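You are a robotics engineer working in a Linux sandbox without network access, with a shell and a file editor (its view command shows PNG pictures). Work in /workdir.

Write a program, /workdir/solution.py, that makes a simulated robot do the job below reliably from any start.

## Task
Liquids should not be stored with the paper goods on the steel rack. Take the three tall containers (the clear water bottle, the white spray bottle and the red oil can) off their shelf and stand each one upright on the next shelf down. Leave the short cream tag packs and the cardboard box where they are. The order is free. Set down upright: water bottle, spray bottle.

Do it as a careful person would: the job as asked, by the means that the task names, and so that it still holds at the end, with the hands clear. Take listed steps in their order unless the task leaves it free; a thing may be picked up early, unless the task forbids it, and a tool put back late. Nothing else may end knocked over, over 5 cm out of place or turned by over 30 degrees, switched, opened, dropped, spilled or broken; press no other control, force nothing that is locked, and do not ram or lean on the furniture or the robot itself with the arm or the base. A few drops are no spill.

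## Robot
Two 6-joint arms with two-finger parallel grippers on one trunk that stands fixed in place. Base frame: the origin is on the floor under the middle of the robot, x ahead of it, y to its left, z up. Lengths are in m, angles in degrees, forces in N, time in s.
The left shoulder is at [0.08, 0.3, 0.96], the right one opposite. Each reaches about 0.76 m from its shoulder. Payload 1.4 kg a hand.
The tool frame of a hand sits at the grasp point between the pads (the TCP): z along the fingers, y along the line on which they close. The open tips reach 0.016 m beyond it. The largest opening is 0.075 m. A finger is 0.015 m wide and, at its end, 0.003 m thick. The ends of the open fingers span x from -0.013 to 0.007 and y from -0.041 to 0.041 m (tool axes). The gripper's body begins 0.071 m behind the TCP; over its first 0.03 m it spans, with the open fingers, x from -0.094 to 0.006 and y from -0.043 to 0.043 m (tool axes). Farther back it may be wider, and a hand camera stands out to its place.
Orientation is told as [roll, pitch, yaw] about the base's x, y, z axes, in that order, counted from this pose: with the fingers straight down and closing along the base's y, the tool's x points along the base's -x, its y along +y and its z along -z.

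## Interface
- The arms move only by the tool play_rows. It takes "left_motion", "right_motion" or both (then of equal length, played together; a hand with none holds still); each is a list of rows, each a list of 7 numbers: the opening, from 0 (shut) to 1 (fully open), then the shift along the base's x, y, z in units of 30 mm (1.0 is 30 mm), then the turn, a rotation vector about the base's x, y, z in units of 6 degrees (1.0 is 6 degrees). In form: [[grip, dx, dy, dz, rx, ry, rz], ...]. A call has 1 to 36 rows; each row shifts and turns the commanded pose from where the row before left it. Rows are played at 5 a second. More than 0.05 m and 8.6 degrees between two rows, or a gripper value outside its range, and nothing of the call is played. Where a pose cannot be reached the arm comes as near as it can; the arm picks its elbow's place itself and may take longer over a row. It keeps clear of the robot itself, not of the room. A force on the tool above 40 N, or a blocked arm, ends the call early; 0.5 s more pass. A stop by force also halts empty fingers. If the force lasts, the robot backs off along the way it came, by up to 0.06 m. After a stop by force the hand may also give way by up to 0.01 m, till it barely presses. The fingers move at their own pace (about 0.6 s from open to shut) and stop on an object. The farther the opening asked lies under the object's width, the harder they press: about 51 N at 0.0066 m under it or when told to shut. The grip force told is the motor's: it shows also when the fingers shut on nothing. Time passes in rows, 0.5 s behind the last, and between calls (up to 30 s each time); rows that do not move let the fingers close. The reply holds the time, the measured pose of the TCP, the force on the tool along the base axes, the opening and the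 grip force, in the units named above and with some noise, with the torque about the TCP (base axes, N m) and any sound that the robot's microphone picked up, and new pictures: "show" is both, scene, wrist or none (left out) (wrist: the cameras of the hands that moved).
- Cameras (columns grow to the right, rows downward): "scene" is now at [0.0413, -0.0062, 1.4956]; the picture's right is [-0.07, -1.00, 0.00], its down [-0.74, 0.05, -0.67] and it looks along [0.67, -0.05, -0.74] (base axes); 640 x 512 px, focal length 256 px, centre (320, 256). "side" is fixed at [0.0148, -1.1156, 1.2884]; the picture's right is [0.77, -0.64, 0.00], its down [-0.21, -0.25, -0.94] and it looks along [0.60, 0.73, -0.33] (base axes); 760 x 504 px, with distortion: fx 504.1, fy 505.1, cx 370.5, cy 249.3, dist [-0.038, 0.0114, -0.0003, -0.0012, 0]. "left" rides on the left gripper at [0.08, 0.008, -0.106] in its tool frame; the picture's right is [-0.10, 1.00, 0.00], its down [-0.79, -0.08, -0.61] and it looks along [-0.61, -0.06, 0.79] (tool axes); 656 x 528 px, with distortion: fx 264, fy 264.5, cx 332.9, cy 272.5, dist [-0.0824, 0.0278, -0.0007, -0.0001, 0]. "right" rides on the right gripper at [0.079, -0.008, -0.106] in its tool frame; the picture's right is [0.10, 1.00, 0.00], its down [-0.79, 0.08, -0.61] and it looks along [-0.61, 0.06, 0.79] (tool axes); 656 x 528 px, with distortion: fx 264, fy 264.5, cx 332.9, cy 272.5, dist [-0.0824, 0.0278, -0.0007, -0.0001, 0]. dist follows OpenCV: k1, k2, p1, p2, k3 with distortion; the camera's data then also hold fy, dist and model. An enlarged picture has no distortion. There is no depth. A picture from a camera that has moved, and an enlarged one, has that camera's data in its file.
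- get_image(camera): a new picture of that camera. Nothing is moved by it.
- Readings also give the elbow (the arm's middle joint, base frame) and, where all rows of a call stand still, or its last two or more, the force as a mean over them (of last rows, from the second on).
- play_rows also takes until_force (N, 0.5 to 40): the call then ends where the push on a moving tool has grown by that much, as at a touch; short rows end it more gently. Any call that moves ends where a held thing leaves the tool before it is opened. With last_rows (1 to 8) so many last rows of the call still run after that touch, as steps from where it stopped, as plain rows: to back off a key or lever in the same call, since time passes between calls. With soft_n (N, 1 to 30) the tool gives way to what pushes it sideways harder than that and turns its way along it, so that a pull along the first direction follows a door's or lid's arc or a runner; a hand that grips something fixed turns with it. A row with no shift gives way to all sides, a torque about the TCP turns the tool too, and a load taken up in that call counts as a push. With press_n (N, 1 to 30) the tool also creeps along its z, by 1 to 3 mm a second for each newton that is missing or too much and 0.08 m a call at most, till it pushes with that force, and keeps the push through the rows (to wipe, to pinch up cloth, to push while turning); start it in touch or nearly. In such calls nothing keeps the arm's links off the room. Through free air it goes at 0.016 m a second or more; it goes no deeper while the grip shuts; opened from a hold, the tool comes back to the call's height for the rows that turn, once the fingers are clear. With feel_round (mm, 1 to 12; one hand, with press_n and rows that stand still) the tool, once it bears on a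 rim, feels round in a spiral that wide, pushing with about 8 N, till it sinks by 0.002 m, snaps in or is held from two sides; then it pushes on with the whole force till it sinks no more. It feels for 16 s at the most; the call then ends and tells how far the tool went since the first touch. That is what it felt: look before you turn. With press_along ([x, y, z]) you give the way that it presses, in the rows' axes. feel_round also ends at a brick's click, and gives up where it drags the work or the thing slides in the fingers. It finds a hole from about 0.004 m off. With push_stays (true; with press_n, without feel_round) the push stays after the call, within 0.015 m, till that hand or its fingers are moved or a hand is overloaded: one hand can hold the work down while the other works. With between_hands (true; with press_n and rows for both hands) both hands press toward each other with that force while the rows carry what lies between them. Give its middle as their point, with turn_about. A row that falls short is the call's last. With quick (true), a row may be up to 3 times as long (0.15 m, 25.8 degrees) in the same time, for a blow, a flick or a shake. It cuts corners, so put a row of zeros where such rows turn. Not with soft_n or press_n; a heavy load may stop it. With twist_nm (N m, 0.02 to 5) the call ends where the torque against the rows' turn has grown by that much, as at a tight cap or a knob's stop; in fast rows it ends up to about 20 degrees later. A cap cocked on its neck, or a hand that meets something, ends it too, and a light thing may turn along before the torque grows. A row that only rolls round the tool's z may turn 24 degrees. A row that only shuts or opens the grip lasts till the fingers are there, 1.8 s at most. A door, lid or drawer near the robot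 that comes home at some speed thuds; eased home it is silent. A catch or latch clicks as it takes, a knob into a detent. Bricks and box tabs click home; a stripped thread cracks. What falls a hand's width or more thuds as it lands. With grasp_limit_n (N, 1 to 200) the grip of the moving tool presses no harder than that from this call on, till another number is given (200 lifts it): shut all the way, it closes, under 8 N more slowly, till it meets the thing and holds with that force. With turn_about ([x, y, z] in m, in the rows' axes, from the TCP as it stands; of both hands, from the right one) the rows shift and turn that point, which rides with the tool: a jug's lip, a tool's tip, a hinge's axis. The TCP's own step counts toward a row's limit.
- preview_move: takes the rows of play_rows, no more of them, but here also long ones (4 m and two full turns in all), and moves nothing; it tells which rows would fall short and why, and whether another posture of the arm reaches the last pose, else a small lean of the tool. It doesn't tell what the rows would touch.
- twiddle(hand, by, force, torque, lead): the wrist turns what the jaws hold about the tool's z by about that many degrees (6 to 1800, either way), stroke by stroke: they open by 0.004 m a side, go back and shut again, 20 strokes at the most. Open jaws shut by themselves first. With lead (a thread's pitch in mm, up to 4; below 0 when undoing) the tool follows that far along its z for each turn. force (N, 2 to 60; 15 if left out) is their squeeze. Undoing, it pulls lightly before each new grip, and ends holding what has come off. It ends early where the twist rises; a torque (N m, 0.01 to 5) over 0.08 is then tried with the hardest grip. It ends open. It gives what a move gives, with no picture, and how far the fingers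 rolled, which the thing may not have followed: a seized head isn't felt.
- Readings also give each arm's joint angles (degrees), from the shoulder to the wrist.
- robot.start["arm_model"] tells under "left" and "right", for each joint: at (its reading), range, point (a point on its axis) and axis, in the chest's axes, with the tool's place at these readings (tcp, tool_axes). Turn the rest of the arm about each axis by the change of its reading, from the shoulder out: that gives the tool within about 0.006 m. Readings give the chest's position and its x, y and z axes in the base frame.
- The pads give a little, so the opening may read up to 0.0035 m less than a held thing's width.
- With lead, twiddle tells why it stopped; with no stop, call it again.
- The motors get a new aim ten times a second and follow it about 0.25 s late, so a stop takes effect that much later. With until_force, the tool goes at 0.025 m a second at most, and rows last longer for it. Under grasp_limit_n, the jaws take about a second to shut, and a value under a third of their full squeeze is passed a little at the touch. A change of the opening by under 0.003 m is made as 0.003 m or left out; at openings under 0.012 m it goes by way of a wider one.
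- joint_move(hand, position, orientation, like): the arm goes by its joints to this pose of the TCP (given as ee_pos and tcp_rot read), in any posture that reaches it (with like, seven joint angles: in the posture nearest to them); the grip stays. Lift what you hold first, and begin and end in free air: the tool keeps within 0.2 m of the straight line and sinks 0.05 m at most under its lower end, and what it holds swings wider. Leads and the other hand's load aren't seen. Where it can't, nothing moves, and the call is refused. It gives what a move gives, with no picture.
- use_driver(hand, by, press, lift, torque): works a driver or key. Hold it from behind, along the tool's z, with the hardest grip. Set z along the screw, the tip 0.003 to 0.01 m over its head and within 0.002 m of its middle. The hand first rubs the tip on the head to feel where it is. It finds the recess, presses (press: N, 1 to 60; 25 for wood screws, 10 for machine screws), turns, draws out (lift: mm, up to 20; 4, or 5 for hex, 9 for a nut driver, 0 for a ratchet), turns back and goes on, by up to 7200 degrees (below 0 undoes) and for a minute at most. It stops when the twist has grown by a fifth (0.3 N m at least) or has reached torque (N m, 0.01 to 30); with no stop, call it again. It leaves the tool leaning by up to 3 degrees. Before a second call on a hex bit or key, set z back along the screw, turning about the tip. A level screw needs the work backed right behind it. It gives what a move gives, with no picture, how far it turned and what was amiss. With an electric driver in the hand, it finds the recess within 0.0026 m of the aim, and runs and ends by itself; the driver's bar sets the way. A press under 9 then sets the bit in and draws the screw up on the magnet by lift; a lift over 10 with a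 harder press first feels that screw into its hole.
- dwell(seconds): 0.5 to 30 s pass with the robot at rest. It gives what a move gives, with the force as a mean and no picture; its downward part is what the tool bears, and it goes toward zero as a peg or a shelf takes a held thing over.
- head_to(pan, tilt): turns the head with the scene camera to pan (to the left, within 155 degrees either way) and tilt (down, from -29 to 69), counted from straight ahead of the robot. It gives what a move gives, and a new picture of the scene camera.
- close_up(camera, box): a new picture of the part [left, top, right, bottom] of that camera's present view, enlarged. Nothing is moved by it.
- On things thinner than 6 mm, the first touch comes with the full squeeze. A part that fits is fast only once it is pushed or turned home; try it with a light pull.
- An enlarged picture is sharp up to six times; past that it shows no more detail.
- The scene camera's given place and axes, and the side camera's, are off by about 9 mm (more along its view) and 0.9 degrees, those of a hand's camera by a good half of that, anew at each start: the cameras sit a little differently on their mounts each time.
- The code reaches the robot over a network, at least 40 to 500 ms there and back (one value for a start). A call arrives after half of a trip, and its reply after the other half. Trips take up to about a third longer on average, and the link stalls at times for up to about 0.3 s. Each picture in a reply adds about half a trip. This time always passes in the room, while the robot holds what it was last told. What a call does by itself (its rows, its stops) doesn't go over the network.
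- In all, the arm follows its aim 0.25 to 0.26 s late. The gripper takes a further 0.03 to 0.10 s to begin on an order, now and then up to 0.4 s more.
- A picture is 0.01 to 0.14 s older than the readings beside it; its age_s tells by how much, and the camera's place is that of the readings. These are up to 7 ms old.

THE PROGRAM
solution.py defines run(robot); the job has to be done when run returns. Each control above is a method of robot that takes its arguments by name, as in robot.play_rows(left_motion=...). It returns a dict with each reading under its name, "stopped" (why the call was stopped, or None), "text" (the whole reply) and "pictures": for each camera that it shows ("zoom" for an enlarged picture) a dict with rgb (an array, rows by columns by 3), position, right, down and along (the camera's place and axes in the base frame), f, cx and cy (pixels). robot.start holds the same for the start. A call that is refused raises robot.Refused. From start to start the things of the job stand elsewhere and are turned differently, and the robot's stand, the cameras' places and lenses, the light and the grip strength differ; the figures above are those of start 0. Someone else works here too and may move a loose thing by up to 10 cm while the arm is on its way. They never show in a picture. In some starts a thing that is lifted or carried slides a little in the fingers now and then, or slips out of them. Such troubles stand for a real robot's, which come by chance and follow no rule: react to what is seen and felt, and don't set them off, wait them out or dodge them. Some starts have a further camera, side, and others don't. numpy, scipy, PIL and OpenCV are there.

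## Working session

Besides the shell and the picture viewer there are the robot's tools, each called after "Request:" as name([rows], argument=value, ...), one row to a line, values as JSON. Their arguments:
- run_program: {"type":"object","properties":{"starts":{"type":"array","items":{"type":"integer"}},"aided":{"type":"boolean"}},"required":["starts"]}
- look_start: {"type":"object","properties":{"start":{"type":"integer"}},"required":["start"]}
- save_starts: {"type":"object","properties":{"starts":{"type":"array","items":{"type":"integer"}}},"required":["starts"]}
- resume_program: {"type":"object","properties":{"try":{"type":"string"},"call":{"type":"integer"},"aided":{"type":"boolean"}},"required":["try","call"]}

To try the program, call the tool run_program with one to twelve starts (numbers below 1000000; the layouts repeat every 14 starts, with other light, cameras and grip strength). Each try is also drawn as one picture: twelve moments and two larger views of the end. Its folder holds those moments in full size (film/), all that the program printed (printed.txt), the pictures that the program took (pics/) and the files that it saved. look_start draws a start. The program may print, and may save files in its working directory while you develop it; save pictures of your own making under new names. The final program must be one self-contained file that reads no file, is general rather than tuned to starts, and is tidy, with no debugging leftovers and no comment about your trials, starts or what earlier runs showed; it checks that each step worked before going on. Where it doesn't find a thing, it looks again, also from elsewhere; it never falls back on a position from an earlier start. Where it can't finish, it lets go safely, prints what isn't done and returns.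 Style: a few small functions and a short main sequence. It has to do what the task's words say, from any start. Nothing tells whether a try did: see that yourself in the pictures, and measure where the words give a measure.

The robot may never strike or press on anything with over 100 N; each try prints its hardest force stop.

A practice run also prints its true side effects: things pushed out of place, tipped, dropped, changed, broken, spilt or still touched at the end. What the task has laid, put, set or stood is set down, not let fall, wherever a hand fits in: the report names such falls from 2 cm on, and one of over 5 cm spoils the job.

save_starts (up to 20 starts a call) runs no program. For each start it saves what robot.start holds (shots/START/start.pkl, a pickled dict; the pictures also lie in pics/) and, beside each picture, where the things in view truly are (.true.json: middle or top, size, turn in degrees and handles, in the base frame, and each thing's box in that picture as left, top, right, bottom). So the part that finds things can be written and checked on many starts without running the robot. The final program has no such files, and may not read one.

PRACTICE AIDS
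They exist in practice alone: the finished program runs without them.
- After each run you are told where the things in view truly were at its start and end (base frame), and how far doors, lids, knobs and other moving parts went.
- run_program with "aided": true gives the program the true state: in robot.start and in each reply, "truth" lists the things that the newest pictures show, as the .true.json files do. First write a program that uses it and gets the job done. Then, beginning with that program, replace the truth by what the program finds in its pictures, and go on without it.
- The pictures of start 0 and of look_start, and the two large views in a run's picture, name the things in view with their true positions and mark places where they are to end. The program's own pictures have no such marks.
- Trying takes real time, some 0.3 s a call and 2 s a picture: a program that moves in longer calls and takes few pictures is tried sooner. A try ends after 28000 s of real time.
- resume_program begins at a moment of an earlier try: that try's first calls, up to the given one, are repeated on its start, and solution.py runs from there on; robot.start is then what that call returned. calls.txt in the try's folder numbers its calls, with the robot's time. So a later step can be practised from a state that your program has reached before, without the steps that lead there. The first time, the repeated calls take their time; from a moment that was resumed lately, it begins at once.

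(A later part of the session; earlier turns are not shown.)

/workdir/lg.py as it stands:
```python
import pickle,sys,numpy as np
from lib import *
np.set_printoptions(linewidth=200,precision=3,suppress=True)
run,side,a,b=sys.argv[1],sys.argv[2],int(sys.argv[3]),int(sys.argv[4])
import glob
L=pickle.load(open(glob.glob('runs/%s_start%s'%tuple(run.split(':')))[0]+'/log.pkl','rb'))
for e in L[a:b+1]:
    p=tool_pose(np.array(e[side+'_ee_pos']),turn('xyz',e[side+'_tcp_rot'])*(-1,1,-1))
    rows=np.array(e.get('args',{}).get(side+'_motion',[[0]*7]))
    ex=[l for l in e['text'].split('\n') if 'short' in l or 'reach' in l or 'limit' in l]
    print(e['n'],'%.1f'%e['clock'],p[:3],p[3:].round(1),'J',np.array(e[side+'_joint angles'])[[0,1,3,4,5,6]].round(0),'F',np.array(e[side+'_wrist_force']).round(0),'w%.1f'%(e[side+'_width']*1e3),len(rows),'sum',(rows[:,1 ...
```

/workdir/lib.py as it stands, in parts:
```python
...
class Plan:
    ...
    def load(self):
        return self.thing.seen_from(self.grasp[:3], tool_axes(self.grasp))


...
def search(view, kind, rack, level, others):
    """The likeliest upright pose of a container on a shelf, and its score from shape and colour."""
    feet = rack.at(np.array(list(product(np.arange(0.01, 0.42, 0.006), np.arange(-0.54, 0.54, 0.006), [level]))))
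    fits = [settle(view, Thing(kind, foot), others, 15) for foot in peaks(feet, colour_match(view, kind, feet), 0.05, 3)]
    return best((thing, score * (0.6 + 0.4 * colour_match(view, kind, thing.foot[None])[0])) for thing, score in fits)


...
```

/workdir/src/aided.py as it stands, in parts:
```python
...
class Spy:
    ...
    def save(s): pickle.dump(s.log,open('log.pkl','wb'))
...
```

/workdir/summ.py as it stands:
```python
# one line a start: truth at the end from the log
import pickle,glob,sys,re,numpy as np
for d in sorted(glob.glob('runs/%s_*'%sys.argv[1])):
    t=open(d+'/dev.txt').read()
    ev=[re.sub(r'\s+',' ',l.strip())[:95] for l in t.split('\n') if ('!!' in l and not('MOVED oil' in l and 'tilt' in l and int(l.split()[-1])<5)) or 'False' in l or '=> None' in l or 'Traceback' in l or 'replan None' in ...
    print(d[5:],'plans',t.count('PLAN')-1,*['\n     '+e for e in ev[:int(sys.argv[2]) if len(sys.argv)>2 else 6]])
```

```bash
cd /workdir && python3 summ.py 025 12; cat runs/025_start101/dev.txt; cat runs/025_start113/dev.txt
```

```text
025_start101 plans 3 
     !! 30 stopped in row 4 (left hand): the force on the tool passed its limit at 40 
     !! 30 (row 4: the arm can't take that pose from this posture; short by 0.007 m and 1.0 degrees) 
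     !! 31 stopped in row 3 (left hand): the force on the tool passed its limit at 40 
     !! 47 MOVED water bottle [0.649, 0.178, 0.63] [0.654, 0.18, 0.632] 102.0 102.0 tilt 3
025_start108 plans 3
025_start111 plans 3
025_start113 plans 3 
     !! 27 MOVED oil can [0.592, -0.082, 1.041] [0.597, -0.094, 1.041] -77.0 -77.0 tilt 7
025_start115 plans 3
025_start116 plans 3
025_start117 plans 3
025_start118 plans 3 
     !! 40 MOVED oil can [0.605, -0.053, 1.041] [0.615, -0.057, 1.041] -17.0 -17.0 tilt 6
025_start119 plans 3
025_start120 plans 3
025_start121 plans 3
025_start122 plans 3
rack 0.70 [ 0.469 -0.105 -0.014]
  zoom spray bottle 0.73 [0.704 0.033] -104 T [  5   2   0] y0 t0
  zoom water bottle 0.70 [0.602 0.16 ] -1 T [  9   2   0] y0 t0
  zoom oil can      0.73 [ 0.668 -0.137] -11 T [ 11  -1  -0] y-0 t0
PLAN water bottle left (0, 0.102) [ 0.602  0.16   1.05  -1.169 18.     0.   ] cost 0.9 end [  0.596   0.18  -45.     18.   ] 7.2s
    8 realign  sc 0.73 d [-15  -5  30  -2  -2  -1] lean 2 err [ -3   1  -3  -0   0  -0] w75.0 T [ -3  -6  30] y0 t0
    9 realign  sc 0.76 d [  2   2  -2  -0  -1  -1] lean 1 err [ -1  -0   1   0  -0  -0] w75.0 T [ 13   3  -2] y0 t0
   10 realign  sc 0.74 d [ -0  -1  -1   0  -1  -1] lean 1 err [  0  -1   1   0  -0   0] w75.0 T [ 12   1  -1] y0 t0
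  close_in True [  0   0   2   0  -0   0] bias [-14  -2  24  -2  -2  -1]
  replan 1.0 [  0.657   0.18  -30.     17.677]
   12 carry    sc 0.72 d [  2   0  -0   0  -2   1] lean 2 err [  8  -0   1  -0  -1   1] w58.0 T [ 15  -3  -6] y0 t4
   13 stand_up sc 0.69 d [  1  -0  -7   0  -0   0] lean 4 err [  9   0  12  -0  -1   0] w58.0 T [ 19  -3  -2] y0 t3
   16 let_go   sc 0.77 d [ -4  -4  -2   3   3  -1] lean 4 err [  1   1  -3  -1  -0  -0] w74.9 T [ 15   8  -2] y0 t0
   17 let_go   sc 0.72 d [ -2   3   1   0   1  -2] lean 4 err [ -1   0  -7   0   1  -1] w74.9 T [ 13  12  -1] y0 t0
   18 let_go   sc 0.74 d [  0   4   0   0   1  -1] lean 4 err [  1  -0   2   0  -0  -0] w74.9 T [ 15  17  -1] y0 t0
  => [0.664 0.195 0.524]
  zoom spray bottle 0.73 [0.704 0.033] -103 T [  5   2   0] y1 t0
  zoom oil can      0.73 [ 0.668 -0.137] -11 T [ 10  -1  -0] y-0 t0
PLAN oil can left (-0.078, 0.183) [  0.591  -0.122   1.131  -5.486   2.    -90.   ] cost 1.7 end [  0.594  -0.049 -60.      2.   ] 7.9s
   23 realign  sc 0.82 d [  5  17   2  -3  -0   4] lean 3 err [ -1   3   2   0   0  -0] w74.9 T [ 17   5   2] y4 t0
   24 realign  sc 0.84 d [ -3   4  -0  -1  -1   2] lean 1 err [ -2  -1   5   0  -1  -0] w74.9 T [ 10   1  -0] y2 t0
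   25 realign  sc 0.85 d [ -3   0   1   0  -1   1] lean 1 err [ -0   0   1  -0  -0  -0] w74.9 T [ 10   0   1] y1 t0
  close_in True [  3   1   1  -0  -0  -0] bias [-14   3  24   2  -3  -4]
  replan 1.5 [  0.627  -0.051 -60.      1.807]
   !! 26 MOVED oil can [0.633, -0.131, 1.041] [0.64, -0.132, 1.041] -11.0 -11.0 tilt 3
   27 carry    sc 0.76 d [  8   2   2   1  -3   2] lean 5 err [  7  -4 -15   0   2  -0] w8.0 T [ 18 -16  -1] y1 t8
   28 stand_up sc 0.82 d [  8   2  -4   5   1   1] lean 7 err [  7  -1   3  -0  -1   1] w6.7 T [ 27  -7  -5] y1 t1
   29 stand_up sc 0.83 d [ -0   1   0   3  -0   0] lean 12 err [ 10  -8  39  -1  -5   5] w6.7 T [ 65 -17  40] y0 t0
   !! 30 stopped in row 4 (left hand): the force on the tool passed its limit at 40 
   !! 30  (row 4: the arm can't take that pose from this posture; short by 0.007 m and 1.0 degrees)
   30 stand_up sc 0.79 d [  0  -0  -0   2   0  -0] lean 7 err [  0   0   0   0   0   0] w6.5 T [ 40  -3  -6] y2 t7
   !! 31 stopped in row 3 (left hand): the force on the tool passed its limit at 40 
   31 stand_up sc 0.81 d [ -1  -0   0   0  -0  -0] lean 7 err [  0   0   0   0   0   0] w6.5 T [ 30   1 -22] y1 t6
   35 let_go   sc 0.83 d [-26  -4  -4   2  -8  -6] lean 7 err [ -1   1   2   0   0   0] w75.0 T [ 38  -6  -7] y-1 t0
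   36 let_go   sc 0.78 d [ -3  -3  -1  -0   1   1] lean 7 err [  2  -3   4   0  -0  -0] w75.0 T [ 32  -3  -8] y-0 t0
   37 let_go   sc 0.79 d [  1  -1  -1   1   0  -1] lean 7 err [ -2  -1  -2  -0   0  -0] w75.0 T [ 33  -2 -10] y-1 t0
  => [ 0.698 -0.098  0.524]
  zoom spray bottle 0.72 [0.704 0.033] -103 T [  5   2   0] y1 t0
PLAN spray bottle right (0, 0.188) [  0.704   0.033   1.136  24.905 -10.      0.   ] cost 2.8 end [ 0.616  0.06   0.    -4.   ] 8.9s
   41 realign  sc 0.85 d [-29  14  33   2  -4   1] lean 5 err [ -1  -4  -1  -0   0   0] w54.0 T [-21  11  34] y2 t0
   42 realign  sc 0.82 d [  2  -2  -0   1  -1   0] lean 2 err [ -1   0   5   0  -1  -1] w54.0 T [ 10   6  -0] y2 t0
   43 realign  sc 0.72 d [  3  -3  -0   0  -1   0] lean 1 err [ -2   3   1   0  -0   0] w54.0 T [ 11   3  -0] y2 t0
   44 realign  sc 0.75 d [  0   0  -1   0  -1  -1] lean 1 err [  2   1  -3  -0  -0   0] w54.0 T [  8   4  -1] y0 t0
  close_in True [  2   0  -2  -0  -0   0] bias [-26  -4  27   0  -4   2]
  replan 8.2 [ 0.607  0.168 60.    -4.111]
   46 carry    sc 0.58 d [ 13   1 -17  -0   4   6] lean 2 err [  9  -0 -11  -1   1   2] w32.5 T [  2 -10  -9] y-2 t7
   46 carry    sc 0.59 d [ 13   1  -6  -1   4   7] lean 2 err [  9  -0 -11  -1   1   2] w32.5 T [  3  -8  -9] y-1 t7
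   !! 47 MOVED water bottle [0.649, 0.178, 0.63] [0.654, 0.18, 0.632] 102.0 102.0 tilt 3
   47 stand_up sc 0.61 d [ -1  -1  -5  -0  -1   2] lean 4 err [  3   6   7   1   0   0] w32.5 T [  3  -5  -5] y-2 t4
   50 let_go   sc 0.71 d [-15   7  -0  -2  -5   4] lean 3 err [ -0   1  -3   1   1   1] w54.3 T [ 12   4  -4] y-1 t0
   51 let_go   sc 0.74 d [ -2   1   0   0   1   2] lean 3 err [ -0  -2 -12  -1   1   0] w54.3 T [  8   1  -3] y1 t0
   52 let_go   sc 0.75 d [  7  -3   4   0   1   1] lean 3 err [ -1   2   4   0  -1   0] w54.3 T [ 11   3   1] y2 t0
  => [0.603 0.157 0.524]
  look 57 0.5 water bottle 0.38 [0.612 0.109] -4 T [-37 -69  -0] y0 t0
  look 57 0.5 spray bottle 0.59 [0.598 0.117] -59 T [  7 -37  -0] y-6 t0
  look 57 0.5 oil can      0.59 [ 0.673 -0.139] -68 T [  8 -43  -0] y1 t0
  look 59 0.5 water bottle 0.24 [0.58  0.206] -0 T [-69  28  -0] y0 t0
  look 61 0.9 water bottle 0.08 [ 0.495 -0.493] 0 T [-154 -671 424] y0 t0
  look 63 0.9 water bottle 0.11 [ 0.605 -0.259] 1 T [-44 -437 424] y0 t0
PLAN None 0.0s
rack 0.69 [ 0.47  -0.155 -0.01 ]
  zoom water bottle 0.73 [0.574 0.153] -1 T [  7   6   0] y0 t0
  zoom oil can      0.82 [ 0.604 -0.105] -75 T [  6   2  -0] y2 t0
  zoom spray bottle 0.67 [0.713 0.114] 29 T [  1   5   0] y0 t0
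PLAN water bottle left (0, 0.102) [ 0.574  0.153  1.05  -1.14  18.     0.   ] cost 0.9 end [  0.655   0.21  -30.     18.   ] 6.9s
    8 realign  sc 0.66 d [ -3 -11   2   5   2   2] lean 6 err [ -2   4  -4  -0   0  -0] w75.1 T [ -2   7   2] y0 t0
    9 realign  sc 0.63 d [  3   6  -0   1   0  -0] lean 1 err [ -2  -2   3   0  -1  -0] w75.1 T [ 10  15  -0] y0 t0
   10 realign  sc 0.75 d [ -1   3  -2   1  -0  -1] lean 1 err [ -1  -0   0   0   0  -0] w75.1 T [  7  10  -2] y0 t0
  close_in True [  0  -3   2   0   0  -0] bias [ -2  -4   4   3   2   5]
  replan 1.0 [  0.622   0.148 -45.     18.231]
   12 carry    sc 0.60 d [  5  -2   1   1  -2   1] lean 3 err [  9  -1   3  -0  -1   0] w59.2 T [ 16  -4   3] y0 t1
   13 stand_up sc 0.73 d [ -0  -0   0   0   0  -0] lean 2 err [  9  -3   8  -0  -1  -0] w59.2 T [ 12  -1   1] y0 t0
   16 let_go   sc 0.78 d [ -6   1  -2  -0   2   0] lean 0 err [  6  -1   3  -0  -1  -0] w75.1 T [  6   5   1] y0 t0
   17 let_go   sc 0.73 d [ -2  -3   2   0  -0   0] lean 1 err [ -6  -1 -12  -0   1  -1] w75.1 T [  3   4   3] y0 t0
   18 let_go   sc 0.75 d [  1  -3   2   0   1  -2] lean 1 err [  1   0   0   0   0  -0] w75.1 T [  1   2   5] y0 t0
  => [0.625 0.149 0.524]
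  zoom oil can      0.82 [ 0.604 -0.105] -75 T [  6   2  -0] y2 t0
  zoom spray bottle 0.66 [0.713 0.114] 30 T [  1   5   0] y1 t0
PLAN oil can left (-0.078, 0.183) [  0.584  -0.029   1.131 -52.998   2.     90.   ] cost 2.1 end [  0.622  -0.043 -15.      2.   ] 7.0s
   23 realign  sc 0.69 d [ 20 -20   3   1  -0  -3] lean 1 err [ -2   3  -1   0   1  -1] w75.1 T [  5 -25   3] y-1 t0
   24 realign  sc 0.74 d [ -1  -3  -3   1   1  -2] lean 2 err [  1   2   6  -0  -1   1] w75.1 T [  4   6  -3] y-1 t0
   25 realign  sc 0.74 d [ -9   1  -1  -0  -2  -1] lean 2 err [ -1   0   1  -0  -0   0] w75.1 T [  4   4  -1] y1 t0
   26 realign  sc 0.76 d [  3  -3   3   0  -1  -2] lean 1 err [  0  -1  -1  -0   0   0] w75.1 T [  7  -3   3] y-1 t0
  close_in True [ -3   2  -3  -0   0   0] bias [  3 -22   5  -1   3   6]
  replan 1.5 [  0.604  -0.088 -30.      2.004]
   !! 27 MOVED oil can [0.592, -0.082, 1.041] [0.597, -0.094, 1.041] -77.0 -77.0 tilt 7
   28 carry    sc 0.78 d [ -6   3   8  -4 -10  -0] lean 12 err [  4  -4 -11   0   1  -1] w8.2 T [ -4 -11  14] y2 t8
   29 stand_up sc 0.72 d [  7  -7  -5   2   1   0] lean 2 err [  3  -7   9  -0  -1  -1] w8.2 T [ 12   4  -1] y3 t1
   32 let_go   sc 0.74 d [ -4   2  -0  -1  -1  -1] lean 2 err [  3  -4   2  -0  -0  -1] w75.1 T [ 10   0   0] y0 t0
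   33 let_go   sc 0.74 d [  7  -4   2   1   1  -1] lean 1 err [ -3   5 -17   0   2   1] w75.1 T [ 12  -3   2] y-1 t0
   34 let_go   sc 0.73 d [  7   0  -0  -0   1   1] lean 0 err [  1  -0   1   0  -0   0] w75.1 T [ 15  -5   2] y0 t0
  => [ 0.665 -0.172  0.524]
  zoom spray bottle 0.66 [0.713 0.114] 30 T [  1   5   0] y1 t0
PLAN spray bottle left (-0.004, 0.186) [  0.71    0.112   1.134  19.53  -15.      0.   ] cost 11.7 end [  0.668  -0.068 -30.     -9.   ] 4.6s
   38 realign  sc 0.83 d [ -1  15  -5  -1  -1   0] lean 2 err [  0   3   3  -0   0  -1] w63.9 T [ -1  16  -5] y1 t0
   39 realign  sc 0.79 d [  4   3  -2  -0  -0  -0] lean 1 err [ -3  -1   3   0  -0   0] w63.9 T [  4   8  -2] y0 t0
   40 realign  sc 0.76 d [  2   0   1   0  -0  -0] lean 0 err [  1  -1   2   0  -0  -0] w63.9 T [  3   6   1] y0 t0
  close_in True [ -1  -2   1   0  -0  -0] bias [  1  -2  -3  -1   2   5]
  replan 7.0 [ 0.638 -0.033  0.    -9.13 ]
   42 carry    sc 0.64 d [  1  -2  -0   1  -0   1] lean 4 err [  4   1  -8   1   0  -0] w29.9 T [  8  -8   2] y1 t3
   !! 43 MOVED oil can [0.635, -0.146, 0.617] [0.654, -0.169, 0.617] -54.0 -54.0 tilt 0
   43 stand_up sc 0.75 d [ -1  -1   1  -1  -3  -1] lean 4 err [  8  -1   8   0  -1  -2] w29.9 T [  6  -2   2] y-0 t3
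   46 let_go   sc 0.76 d [ 10  -3  -1   0   3  -1] lean 0 err [  4  -1  -1  -0  -0  -1] w63.9 T [ -1   2   2] y1 t0
   47 let_go   sc 0.81 d [ -5  -2  -0  -0   0  -1] lean 0 err [ -3   3 -16  -1   1   1] w63.9 T [ -7  -0   2] y0 t0
   48 let_go   sc 0.84 d [ -1   1   1  -0   1   1] lean 2 err [  1   1   4   0  -1  -0] w63.9 T [-12  -1   3] y1 t0
  => [ 0.636 -0.043  0.524]
  look 53 0.5 water bottle 0.65 [0.632 0.152] 16 T [  8   5   0] y0 t0
  look 53 0.5 spray bottle 0.65 [ 0.651 -0.039] 20 T [  3   2   0] y12 t0
  look 53 0.5 oil can      0.53 [ 0.679 -0.196] -47 T [ 10  -5  -0] y7 t0
PLAN None 0.0s
```

View /workdir/runs/025_start101/film.png

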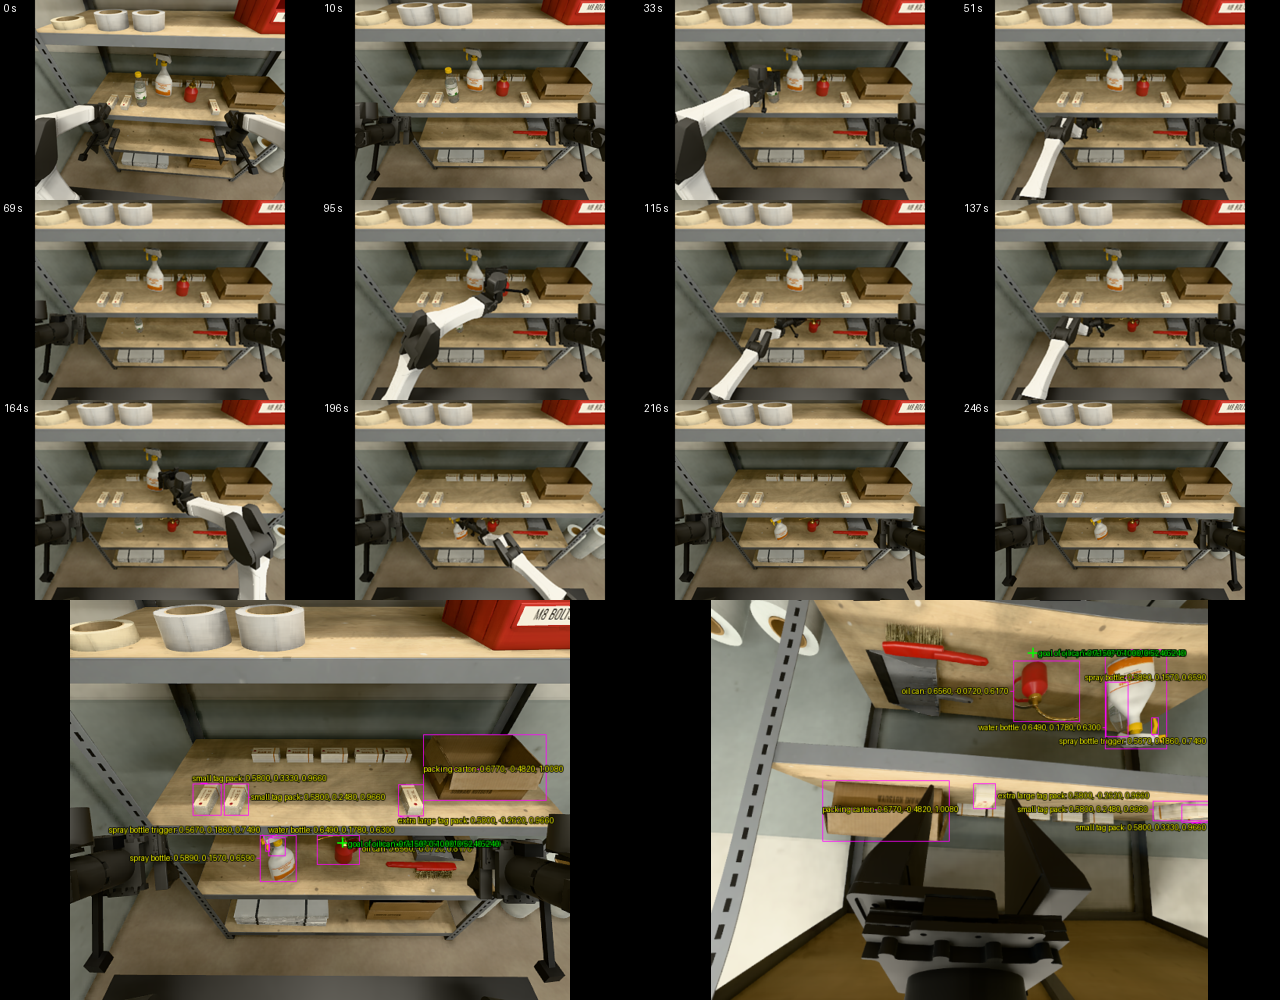

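```bash
cd /workdir && python3 lg.py 025:101 left 25 38; ls runs/025_start101/pics runs/025_start101/film; python3 - <<'E'
import pickle,numpy as np
np.set_printoptions(linewidth=200,precision=2,suppress=True)
L=pickle.load(open('runs/025_start101/log.pkl','rb'))
for n in (28,29,30,31):
    print(n,np.array(L[n]['args']['left_motion'])[-6:]*[1,30,30,30,6,6,6]); print(L[n]['text'][:900]); print(L[n]['left_elbow'])
E
```

```text
25 95.2 [ 0.58  -0.117  1.156] [ -3.7  -0.8 -94.7] J [ 46.  38.  70. -19. 132.  94.] F [-5.  5. -1.] w74.9 7 sum [49. -2. -9.]  []
26 101.6 [ 0.581 -0.117  1.15 ] [ -4.1   0.3 -93.7] J [ 45.  38.  70. -18. 131.  94.] F [-5.  4. -1.] w8.7 5 sum [0. 0. 0.]  []
27 106.9 [ 0.369 -0.043  1.167] [-70.9  -1.3 -94.9] J [ 30.   1. 118. -31.  49.  96.] F [ 4. -3. -0.] w8.0 22 sum [-221.   81.   52.]  []
28 114.6 [ 0.61  -0.039  0.723] [-58.3   1.  -93.5] J [ 19. 102.  47. -58.  51.  93.] F [-2.  1.  3.] w6.7 32 sum [ 245.   -1. -488.]  []
29 117.0 [ 0.634 -0.042  0.758] [-59.6  -3.6 -92.7] J [ 18. 109.  26. -50.  49.  96.] F [-6.  2.  9.] w6.7 4 sum [20.  4. -1.]  []
30 119.4 [ 0.643 -0.044  0.736] [ -59.1    6.6 -100. ] J [ 19. 106.  28. -35.  50.  94.] F [ 0.  0. -4.] w6.5 6 sum [10. -8. 33.] stopped in row 4 (left hand): the force on the tool passed i ["left hand out of reach, approached as far as the arm can: row 4 (row 4: the arm can't take that pose from this posture; short by 0.007 m and 1.0 degrees)", 'stopped in row 4 (left hand): the force on the tool passed its limit at 40 N (the readings are from after the stop); the commanded pose is now the measured one']
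31 121.8 [ 0.638 -0.043  0.722] [ -59.4    8.  -101. ] J [ 19. 107.  28. -35.  50.  94.] F [11. -4. -8.] w6.5 3 sum [ 0.  0. -6.] stopped in row 3 (left hand): the force on the tool passed i ['stopped in row 3 (left hand): the force on the tool passed its limit at 40 N (the readings are from after the stop); the commanded pose is now the measured one']
32 123.8 [ 0.645 -0.045  0.744] [-59.4   5.6 -98.8] J [ 18. 106.  27. -36.  49.  94.] F [-23.   8.  15.] w6.7 3 sum [ 0.  0. -6.]  []
33 126.3 [ 0.643 -0.044  0.737] [ -59.6    9.4 -101.9] J [ 18. 103.  32. -33.  50.  94.] F [12. -4. -8.] w6.7 5 sum [ 7. -3. 29.]  []
34 127.8 [ 0.642 -0.044  0.738] [ -59.6    9.4 -101.9] J [ 19. 102.  34. -33.  50.  94.] F [ 8. -2. -7.] w14.8 3 sum [0. 0. 0.]  []
35 129.6 [ 0.644 -0.045  0.746] [ -59.4    8.3 -100.9] J [ 18. 101.  34. -35.  50.  94.] F [ 8. -3. -6.] w75.0 3 sum [0. 0. 0.]  []
36 133.2 [0.623 0.001 0.735] [ -59.1    7.9 -101.1] J [ 15.  93.  56. -49.  46.  93.] F [ 8. -2. -5.] w75.0 8 sum [-24.  48. -16.]  []
37 136.6 [0.586 0.053 0.74 ] [ -59.9    8.4 -101.3] J [ 10.  84.  78. -59.  40.  91.] F [ 4. -2. -5.] w75.0 8 sum [-34.  53.   7.]  []
38 146.1 [0.291 0.326 1.061] [ 0.1 42.6 -4.2] J [-12. -39. 122.  51.  81.  -4.] F [ 0.  2. -4.] w75.0 35 sum [-300.  270.  314.]  []
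runs/025_start101/film:
00_0s.png
01_10s.png
02_33s.png
03_51s.png
04_69s.png
05_95s.png
06_115s.png
07_137s.png
08_164s.png
09_196s.png
10_216s.png
11_246s.png

runs/025_start101/pics:
000_left.json
000_left.png
000_right.json
000_right.png
000_scene.json
000_scene.png
000_side.json
000_side.png
004_scene.json
004_scene.png
005_scene.json
005_scene.png
006_zoom.json
006_zoom.png
007_zoom.json
007_zoom.png
008_zoom.json
008_zoom.png
009_left.json
009_left.png
011_left.json
011_left.png
012_left.json
012_left.png
016_left.json
016_left.png
018_left.json
018_left.png
022_left.json
022_left.png
024_left.json
024_left.png
025_left.json
025_left.png
029_scene.json
029_scene.png
030_zoom.json
030_zoom.png
031_zoom.json
031_zoom.png
032_left.json
032_left.png
034_left.json
034_left.png
035_left.json
035_left.png
039_left.json
039_left.png
040_left.json
040_left.png
042_left.json
042_left.png
043_left.json
043_left.png
044_left.json
044_left.png
046_left.json
046_left.png
049_left.json
049_left.png
051_left.json
051_left.png
052_left.json
052_left.png
056_scene.json
056_scene.png
057_zoom.json
057_zoom.png
058_right.json
058_right.png
060_right.json
060_right.png
061_right.json
061_right.png
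062_right.json
062_right.png
065_right.json
065_right.png
067_right.json
067_right.png
071_right.json
071_right.png
072_right.json
072_right.png
073_right.json
073_right.png
076_scene.json
076_scene.png
077_left.json
077_left.png
079_right.json
079_right.png
082_left.json
082_left.png
084_right.json
084_right.png
28 [[  0.     0.25  -0.09 -10.93  -0.    -0.     0.  ]
 [  0.     0.25  -0.09 -10.93  -0.    -0.     0.  ]
 [  0.     0.25  -0.09 -10.93  -0.    -0.     0.  ]
 [  0.    -2.62   1.   -17.31   1.13   2.21   0.07]
 [  0.    -3.17   1.2  -14.52   1.14   2.22   0.06]
 [  0.    -1.16   0.44  -4.81   0.38   0.74   0.02]]
clock: 114.6
left_ee_pos: [0.6102, -0.0391, 0.7233]
left_tcp_rot: [-89.0, 3.5, 31.8]
left_wrist_force: [-1.6, 1.1, 2.9]
left_wrist_torque: [0.01, -0.01, 0.02]
left_width: 0.0067
left_gripper_force: 50.4
left_joint angles: [19.3, 102.2, 0.0, 46.7, -57.7, 51.0, 92.7]
left_elbow: [0.3221, 0.2081, 0.904]
right_ee_pos: [0.2994, -0.3199, 1.0285]
right_tcp_rot: [0.4, -44.4, -0.3]
right_wrist_force: [0.6, 0.1, 1.2]
right_wrist_torque: [0.0, 0.01, -0.08]
right_width: 0.075
right_gripper_force: 0.0
right_joint angles: [-7.7, -37.4, 0.0, 127.1, 46.2, 84.4, -5.3]
right_elbow: [-0.0791, -0.2811, 1.1698]
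left joints allow a turn about the tool's z of: [210.0, -20.0]
chest position: [-0.0, -0.0, 0.96]
chest axes: [[1.0, 0.0, 0.0], [0.0, 1.0, 0.0], [0.0, 0.0, 1.0]]
head pan, tilt: [0.0, 46.0]
[0.3221, 0.2081, 0.904]
29 [[ 0.    2.54  0.46 -0.19 -0.2   0.36 -0.03]
 [ 0.    7.62  1.38 -0.56 -0.6   1.07 -0.09]
 [ 0.    7.62  1.38 -0.56 -0.6   1.07 -0.09]
 [ 0.    2.54  0.46 -0.19 -0.2   0.36 -0.03]]
clock: 117.0
left_ee_pos: [0.6342, -0.0424, 0.7585]
left_tcp_rot: [-93.6, 2.7, 30.2]
left_wrist_force: [-6.3, 1.7, 9.0]
left_wrist_torque: [-0.09, -0.24, -0.15]
left_width: 0.0067
left_gripper_force: 49.9
left_joint angles: [18.5, 109.2, 0.0, 26.5, -50.5, 49.0, 95.8]
left_elbow: [0.315, 0.2137, 0.873]
right_ee_pos: [0.2994, -0.3199, 1.0285]
right_tcp_rot: [0.4, -44.4, -0.3]
right_wrist_force: [0.5, 0.7, 0.7]
right_wrist_torque: [0.01, 0.09, -0.03]
right_width: 0.075
right_gripper_force: 0.0
right_joint angles: [-7.7, -37.4, 0.0, 127.1, 46.2, 84.4, -5.3]
right_elbow: [-0.0791, -0.2811, 1.1698]
left joints allow a turn about the tool's z of: [210.0, -20.0]
chest position: [-0.0001, -0.0, 0.96]
chest axes: [[1.0, 0.0, 0.0001], [0.0, 1.0, 0.0], [-0.0001, 0.0, 1.0]]
head pan, tilt: [0.0, 46.0]
[0.315, 0.2137, 0.873]
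30 [[ 0.    0.65 -0.52  2.08 -0.11 -0.46 -0.07]
 [ 0.    1.95 -1.57  6.24 -0.33 -1.37 -0.21]
 [ 0.    2.6  -2.1   8.33 -0.45 -1.83 -0.26]
 [ 0.    2.6  -2.1   8.35 -0.46 -1.83 -0.23]
 [ 0.    1.96 -1.58  6.27 -0.35 -1.37 -0.15]
 [ 0.    0.65 -0.53  2.09 -0.12 -0.46 -0.05]]
clock: 119.4
left_ee_pos: [0.6433, -0.0443, 0.7359]
left_tcp_rot: [-83.3, 9.9, 32.1]
left_wrist_force: [0.4, 0.5, -4.4]
left_wrist_torque: [-0.19, -0.02, 0.02]
left_width: 0.0065
left_gripper_force: 49.6
left_joint angles: [18.6, 106.3, 0.0, 27.7, -35.3, 49.9, 94.3]
left_elbow: [0.3189, 0.213, 0.8862]
left hand out of reach, approached as far as the arm can: row 4 (row 4: the arm can't take that pose from this posture; short by 0.007 m and 1.0 degrees)
right_ee_pos: [0.2994, -0.32, 1.0284]
right_tcp_rot: [0.4, -44.4, -0.3]
right_wrist_force: [-0.1, 0.8, -0.1]
right_wrist_torque: [-0.01, 0.04, 0.0]
right_width: 0.075
right_gripper_force: 0.0
right_joint angles: [-7.6, -37.4, 0.0, 127.1, 46.2, 84.5, -5.3]
right_elbow: [-0.0791, -0.2811, 1.1698]
left joints allow a turn about the tool's z of: [210.0, -20.0]
chest position: [-0.0, -0.0, 0.96]
chest axes: [[1.0, 0.0, 0.0], [0.0, 1.0, 0.0], [0
[0.3189, 0.213, 0.8862]
31 [[ 0.   0.   0.  -1.5  0.   0.   0. ]
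 [ 0.   0.   0.  -3.   0.  -0.  -0. ]
 [ 0.   0.   0.  -1.5  0.   0.   0. ]]
clock: 121.8
left_ee_pos: [0.6381, -0.0429, 0.7217]
left_tcp_rot: [-81.9, 10.9, 32.1]
left_wrist_force: [11.3, -3.6, -8.5]
left_wrist_torque: [0.06, 0.15, 0.04]
left_width: 0.0065
left_gripper_force: 49.9
left_joint angles: [18.6, 107.3, 0.0, 27.9, -34.8, 49.6, 94.2]
left_elbow: [0.318, 0.213, 0.8821]
right_ee_pos: [0.2994, -0.3199, 1.0284]
right_tcp_rot: [0.4, -44.4, -0.3]
right_wrist_force: [0.2, 0.1, 1.0]
right_wrist_torque: [0.0, 0.0, 0.04]
right_width: 0.075
right_gripper_force: 0.3
right_joint angles: [-7.6, -37.4, 0.0, 127.1, 46.2, 84.5, -5.3]
right_elbow: [-0.0791, -0.2811, 1.1698]
left joints allow a turn about the tool's z of: [210.0, -20.0]
chest position: [-0.0, -0.0, 0.96]
chest axes: [[1.0, 0.0, 0.0], [0.0, 1.0, 0.0], [0.0, 0.0, 1.0]]
head pan, tilt: [0.0, 46.0]
stops so far: 2, the hardest at 40 N
stopped in row 3 (left hand): the force on the tool passed its limit at 40 N
[0.318, 0.213, 0.8821]
```

```bash
cd /workdir && python3 - <<'E'
import pickle,numpy as np
L=pickle.load(open('runs/025_start101/log.pkl','rb'))
for n in range(27,37):
    print(n,L[n]['pics'],[(t['centre'],t['yaw'],t.get('tilt')) for t in L[n].get('truth',[]) if t['name']=='oil can'])
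E
cat runs/025_start101/calls.txt | sed -n 26,38p | cut -c1-150; python3 - <<'E'
from PIL import Image
ims=[Image.open('/workdir/runs/025_start101/pics/%03d_left.png'%n) for n in (39,40,42,43,44,46)]
W,H=ims[0].size
M=Image.new('RGB',(W*3,H*2))
for i,m in enumerate(ims): M.paste(m,(i%3*W,i//3*H))
M.resize((W*3*3//4,H*2*3//4)).save('/workdir/v/m101.png')
E
```

```text
27 ['left'] [([0.383, -0.1, 1.063], -77.0, 8)]
28 ['left'] [([0.646, -0.085, 0.617], -64.0, 1)]
29 ['left'] [([0.649, -0.087, 0.617], -65.0, 0)]
30 ['left'] [([0.656, -0.081, 0.623], -65.0, 7)]
31 ['left'] [([0.656, -0.081, 0.623], -65.0, 6)]
32 ['left'] [([0.656, -0.081, 0.623], -65.0, 6)]
33 [] [([0.659, -0.081, 0.625], -65.0, 8)]
34 [] [([0.659, -0.08, 0.624], -68.0, 7)]
35 ['left'] [([0.656, -0.072, 0.617], -69.0, 0)]
36 ['left'] [([0.656, -0.072, 0.617], -69.0, 0)]
26 101.6 s play_rows
27 106.9 s play_rows
28 114.6 s play_rows
29 117.0 s play_rows
30 119.4 s play_rows
31 121.8 s play_rows
32 123.8 s play_rows
33 126.3 s play_rows
34 127.8 s play_rows
35 129.6 s play_rows
36 133.2 s play_rows
37 136.6 s play_rows
38 146.1 s play_rows
```

View /workdir/v/m101.png

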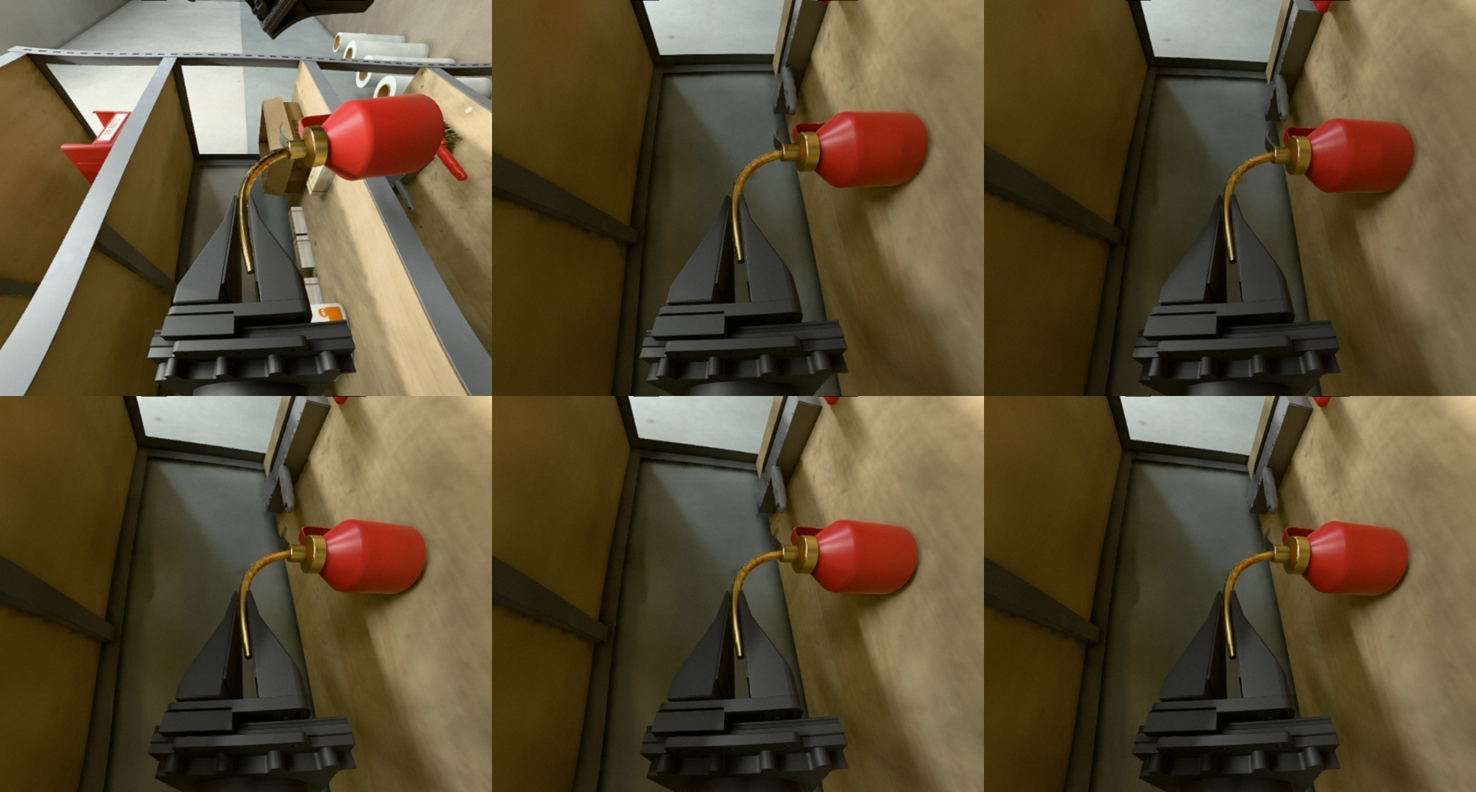

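```bash
cd /workdir && python3 - <<'E'
import glob,re
for d in sorted(glob.glob('runs/02[45]_*')):
    kind=None; out=[]
    for l in open(d+'/dev.txt'):
        if l.startswith('PLAN'):
            m=re.match(r'PLAN (\w)\w+ \w+ (\w)\w+ \((.*?)\)',l); 
            if m: out.append(' | '+m[1]+m[2]+m[3].split(',')[1][3:])
        m=re.search(r'(carry|stand_up).*lean (\d+) err \[(.*?)\].*T \[(.*?)\] y.* t(\d+)',l)
        if m: out.append('%s%s/%s'%('c' if m[1]=='carry' else '',m[2],m[5])+('' if m[1]=='carry' else '(e%s z%s)'%(m[3].split()[2],m[4].split()[2])))
    print(d[5:8],d[14:],' '.join(out))
E
```

```text
024 101  | wl102 c1/5 3/3(e5 z-4)  | ol183 c4/7 4/3(e2 z-5)  | sr188 c9/14 1/1(e9 z-2)
024 102  | wl102 c2/1 2/1(e3 z-4)  | sl188 c1/2 2/1(e7 z-0)  | or183 c9/8 2/2(e8 z1)
024 108  | wl102 c3/5 2/3(e1 z-8)  | or105 c1/1 3/0(e6 z2)  | sl188 c2/8 7/8(e16 z1) 6/3(e0 z11) 5/3(e-6 z-2) 3/3(e0 z-20)
024 111  | sr188  | sr188 c1/2 c1/2 1/1(e5 z-1)  | or105 c2/1 1/0(e3 z-2)  | wl102  | wl116 c1/12 1/2(e4 z-3)
024 112  | wl102 c0/2 3/1(e5 z-2)  | sl188 c5/6 2/2(e9 z2)  | ol183 c7/6 2/2(e3 z-5)
024 113  | wl102 c5/3 2/1(e7 z0)  | ol183 c15/11 1/0(e11 z1)
024 114  | wl102 c3/2 1/2(e8 z-0)  | sr188 c3/2 1/1(e7 z1)  | or105 c2/5 1/0(e5 z-0)
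024 3  | wl102 c2/5 2/3(e19 z-6)  | sr188 c2/9 1/3(e-5 z-11) 3/1(e4 z-13)  | ol183 c6/9 1/1(e9 z-0)
025 101  | wl102 c2/4 4/3(e12 z-2)  | ol183 c5/8 7/1(e3 z-5) 12/0(e39 z40) 7/7(e0 z-6) 7/6(e0 z-22)  | sr188 c2/7 c2/7 4/4(e7 z-5)
025 108  | wl102 c1/6 5/5(e6 z-7)  | or105 c0/4 3/1(e8 z0)  | sl188 c3/8 3/5(e6 z-6)
025 111  | sl188 c3/5 1/2(e7 z-0)  | or105 c2/2 1/1(e5 z-2)  | wl102 c1/8 c1/8 2/3(e7 z0)
025 113  | wl102 c3/1 2/0(e8 z1)  | ol183 c12/8 2/1(e9 z-1)  | sl186 c4/3 4/3(e8 z2)
025 115  | wl102 c4/6 4/5(e6 z-8)  | ol183 c5/8 5/2(e5 z-7)  | sr188 c2/8 c2/8 1/4(e28 z12)
025 116  | wl102 c4/1 3/1(e9 z1)  | sl188 c2/3 4/3(e7 z-0)  | ol183 c4/4 2/0(e11 z5)
025 117  | or105 c1/2 1/0(e6 z-0)  | sr188 c3/2 c3/2 1/0(e8 z3)  | wl102 c4/3 0/2(e2 z-5)
025 118  | sr188 c3/4 c2/4 2/2(e6 z0)  | wl102 c2/1 1/1(e6 z-1)  | or183 c8/7 3/2(e7 z1)
025 119  | wl102 c8/6 2/1(e7 z-0)  | ol183 c5/7 5/2(e16 z12)  | sl188 c2/6 2/2(e4 z-3)
025 120  | wl102 c6/3 1/2(e8 z-0)  | or183 c5/4 3/2(e8 z2)  | sr188 c3/3 2/2(e8 z1)
025 121  | wl102 c5/2 1/4(e11 z2)  | or105 c0/3 1/1(e3 z-4)  | sl188 c4/4 7/6(e9 z2) 1/0(e4 z1)
025 122  | or105 c2/6 1/0(e4 z-2)  | wl102 c1/6 2/4(e0 z-6)  | sl188 c3/7 3/4(e9 z-9)
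```

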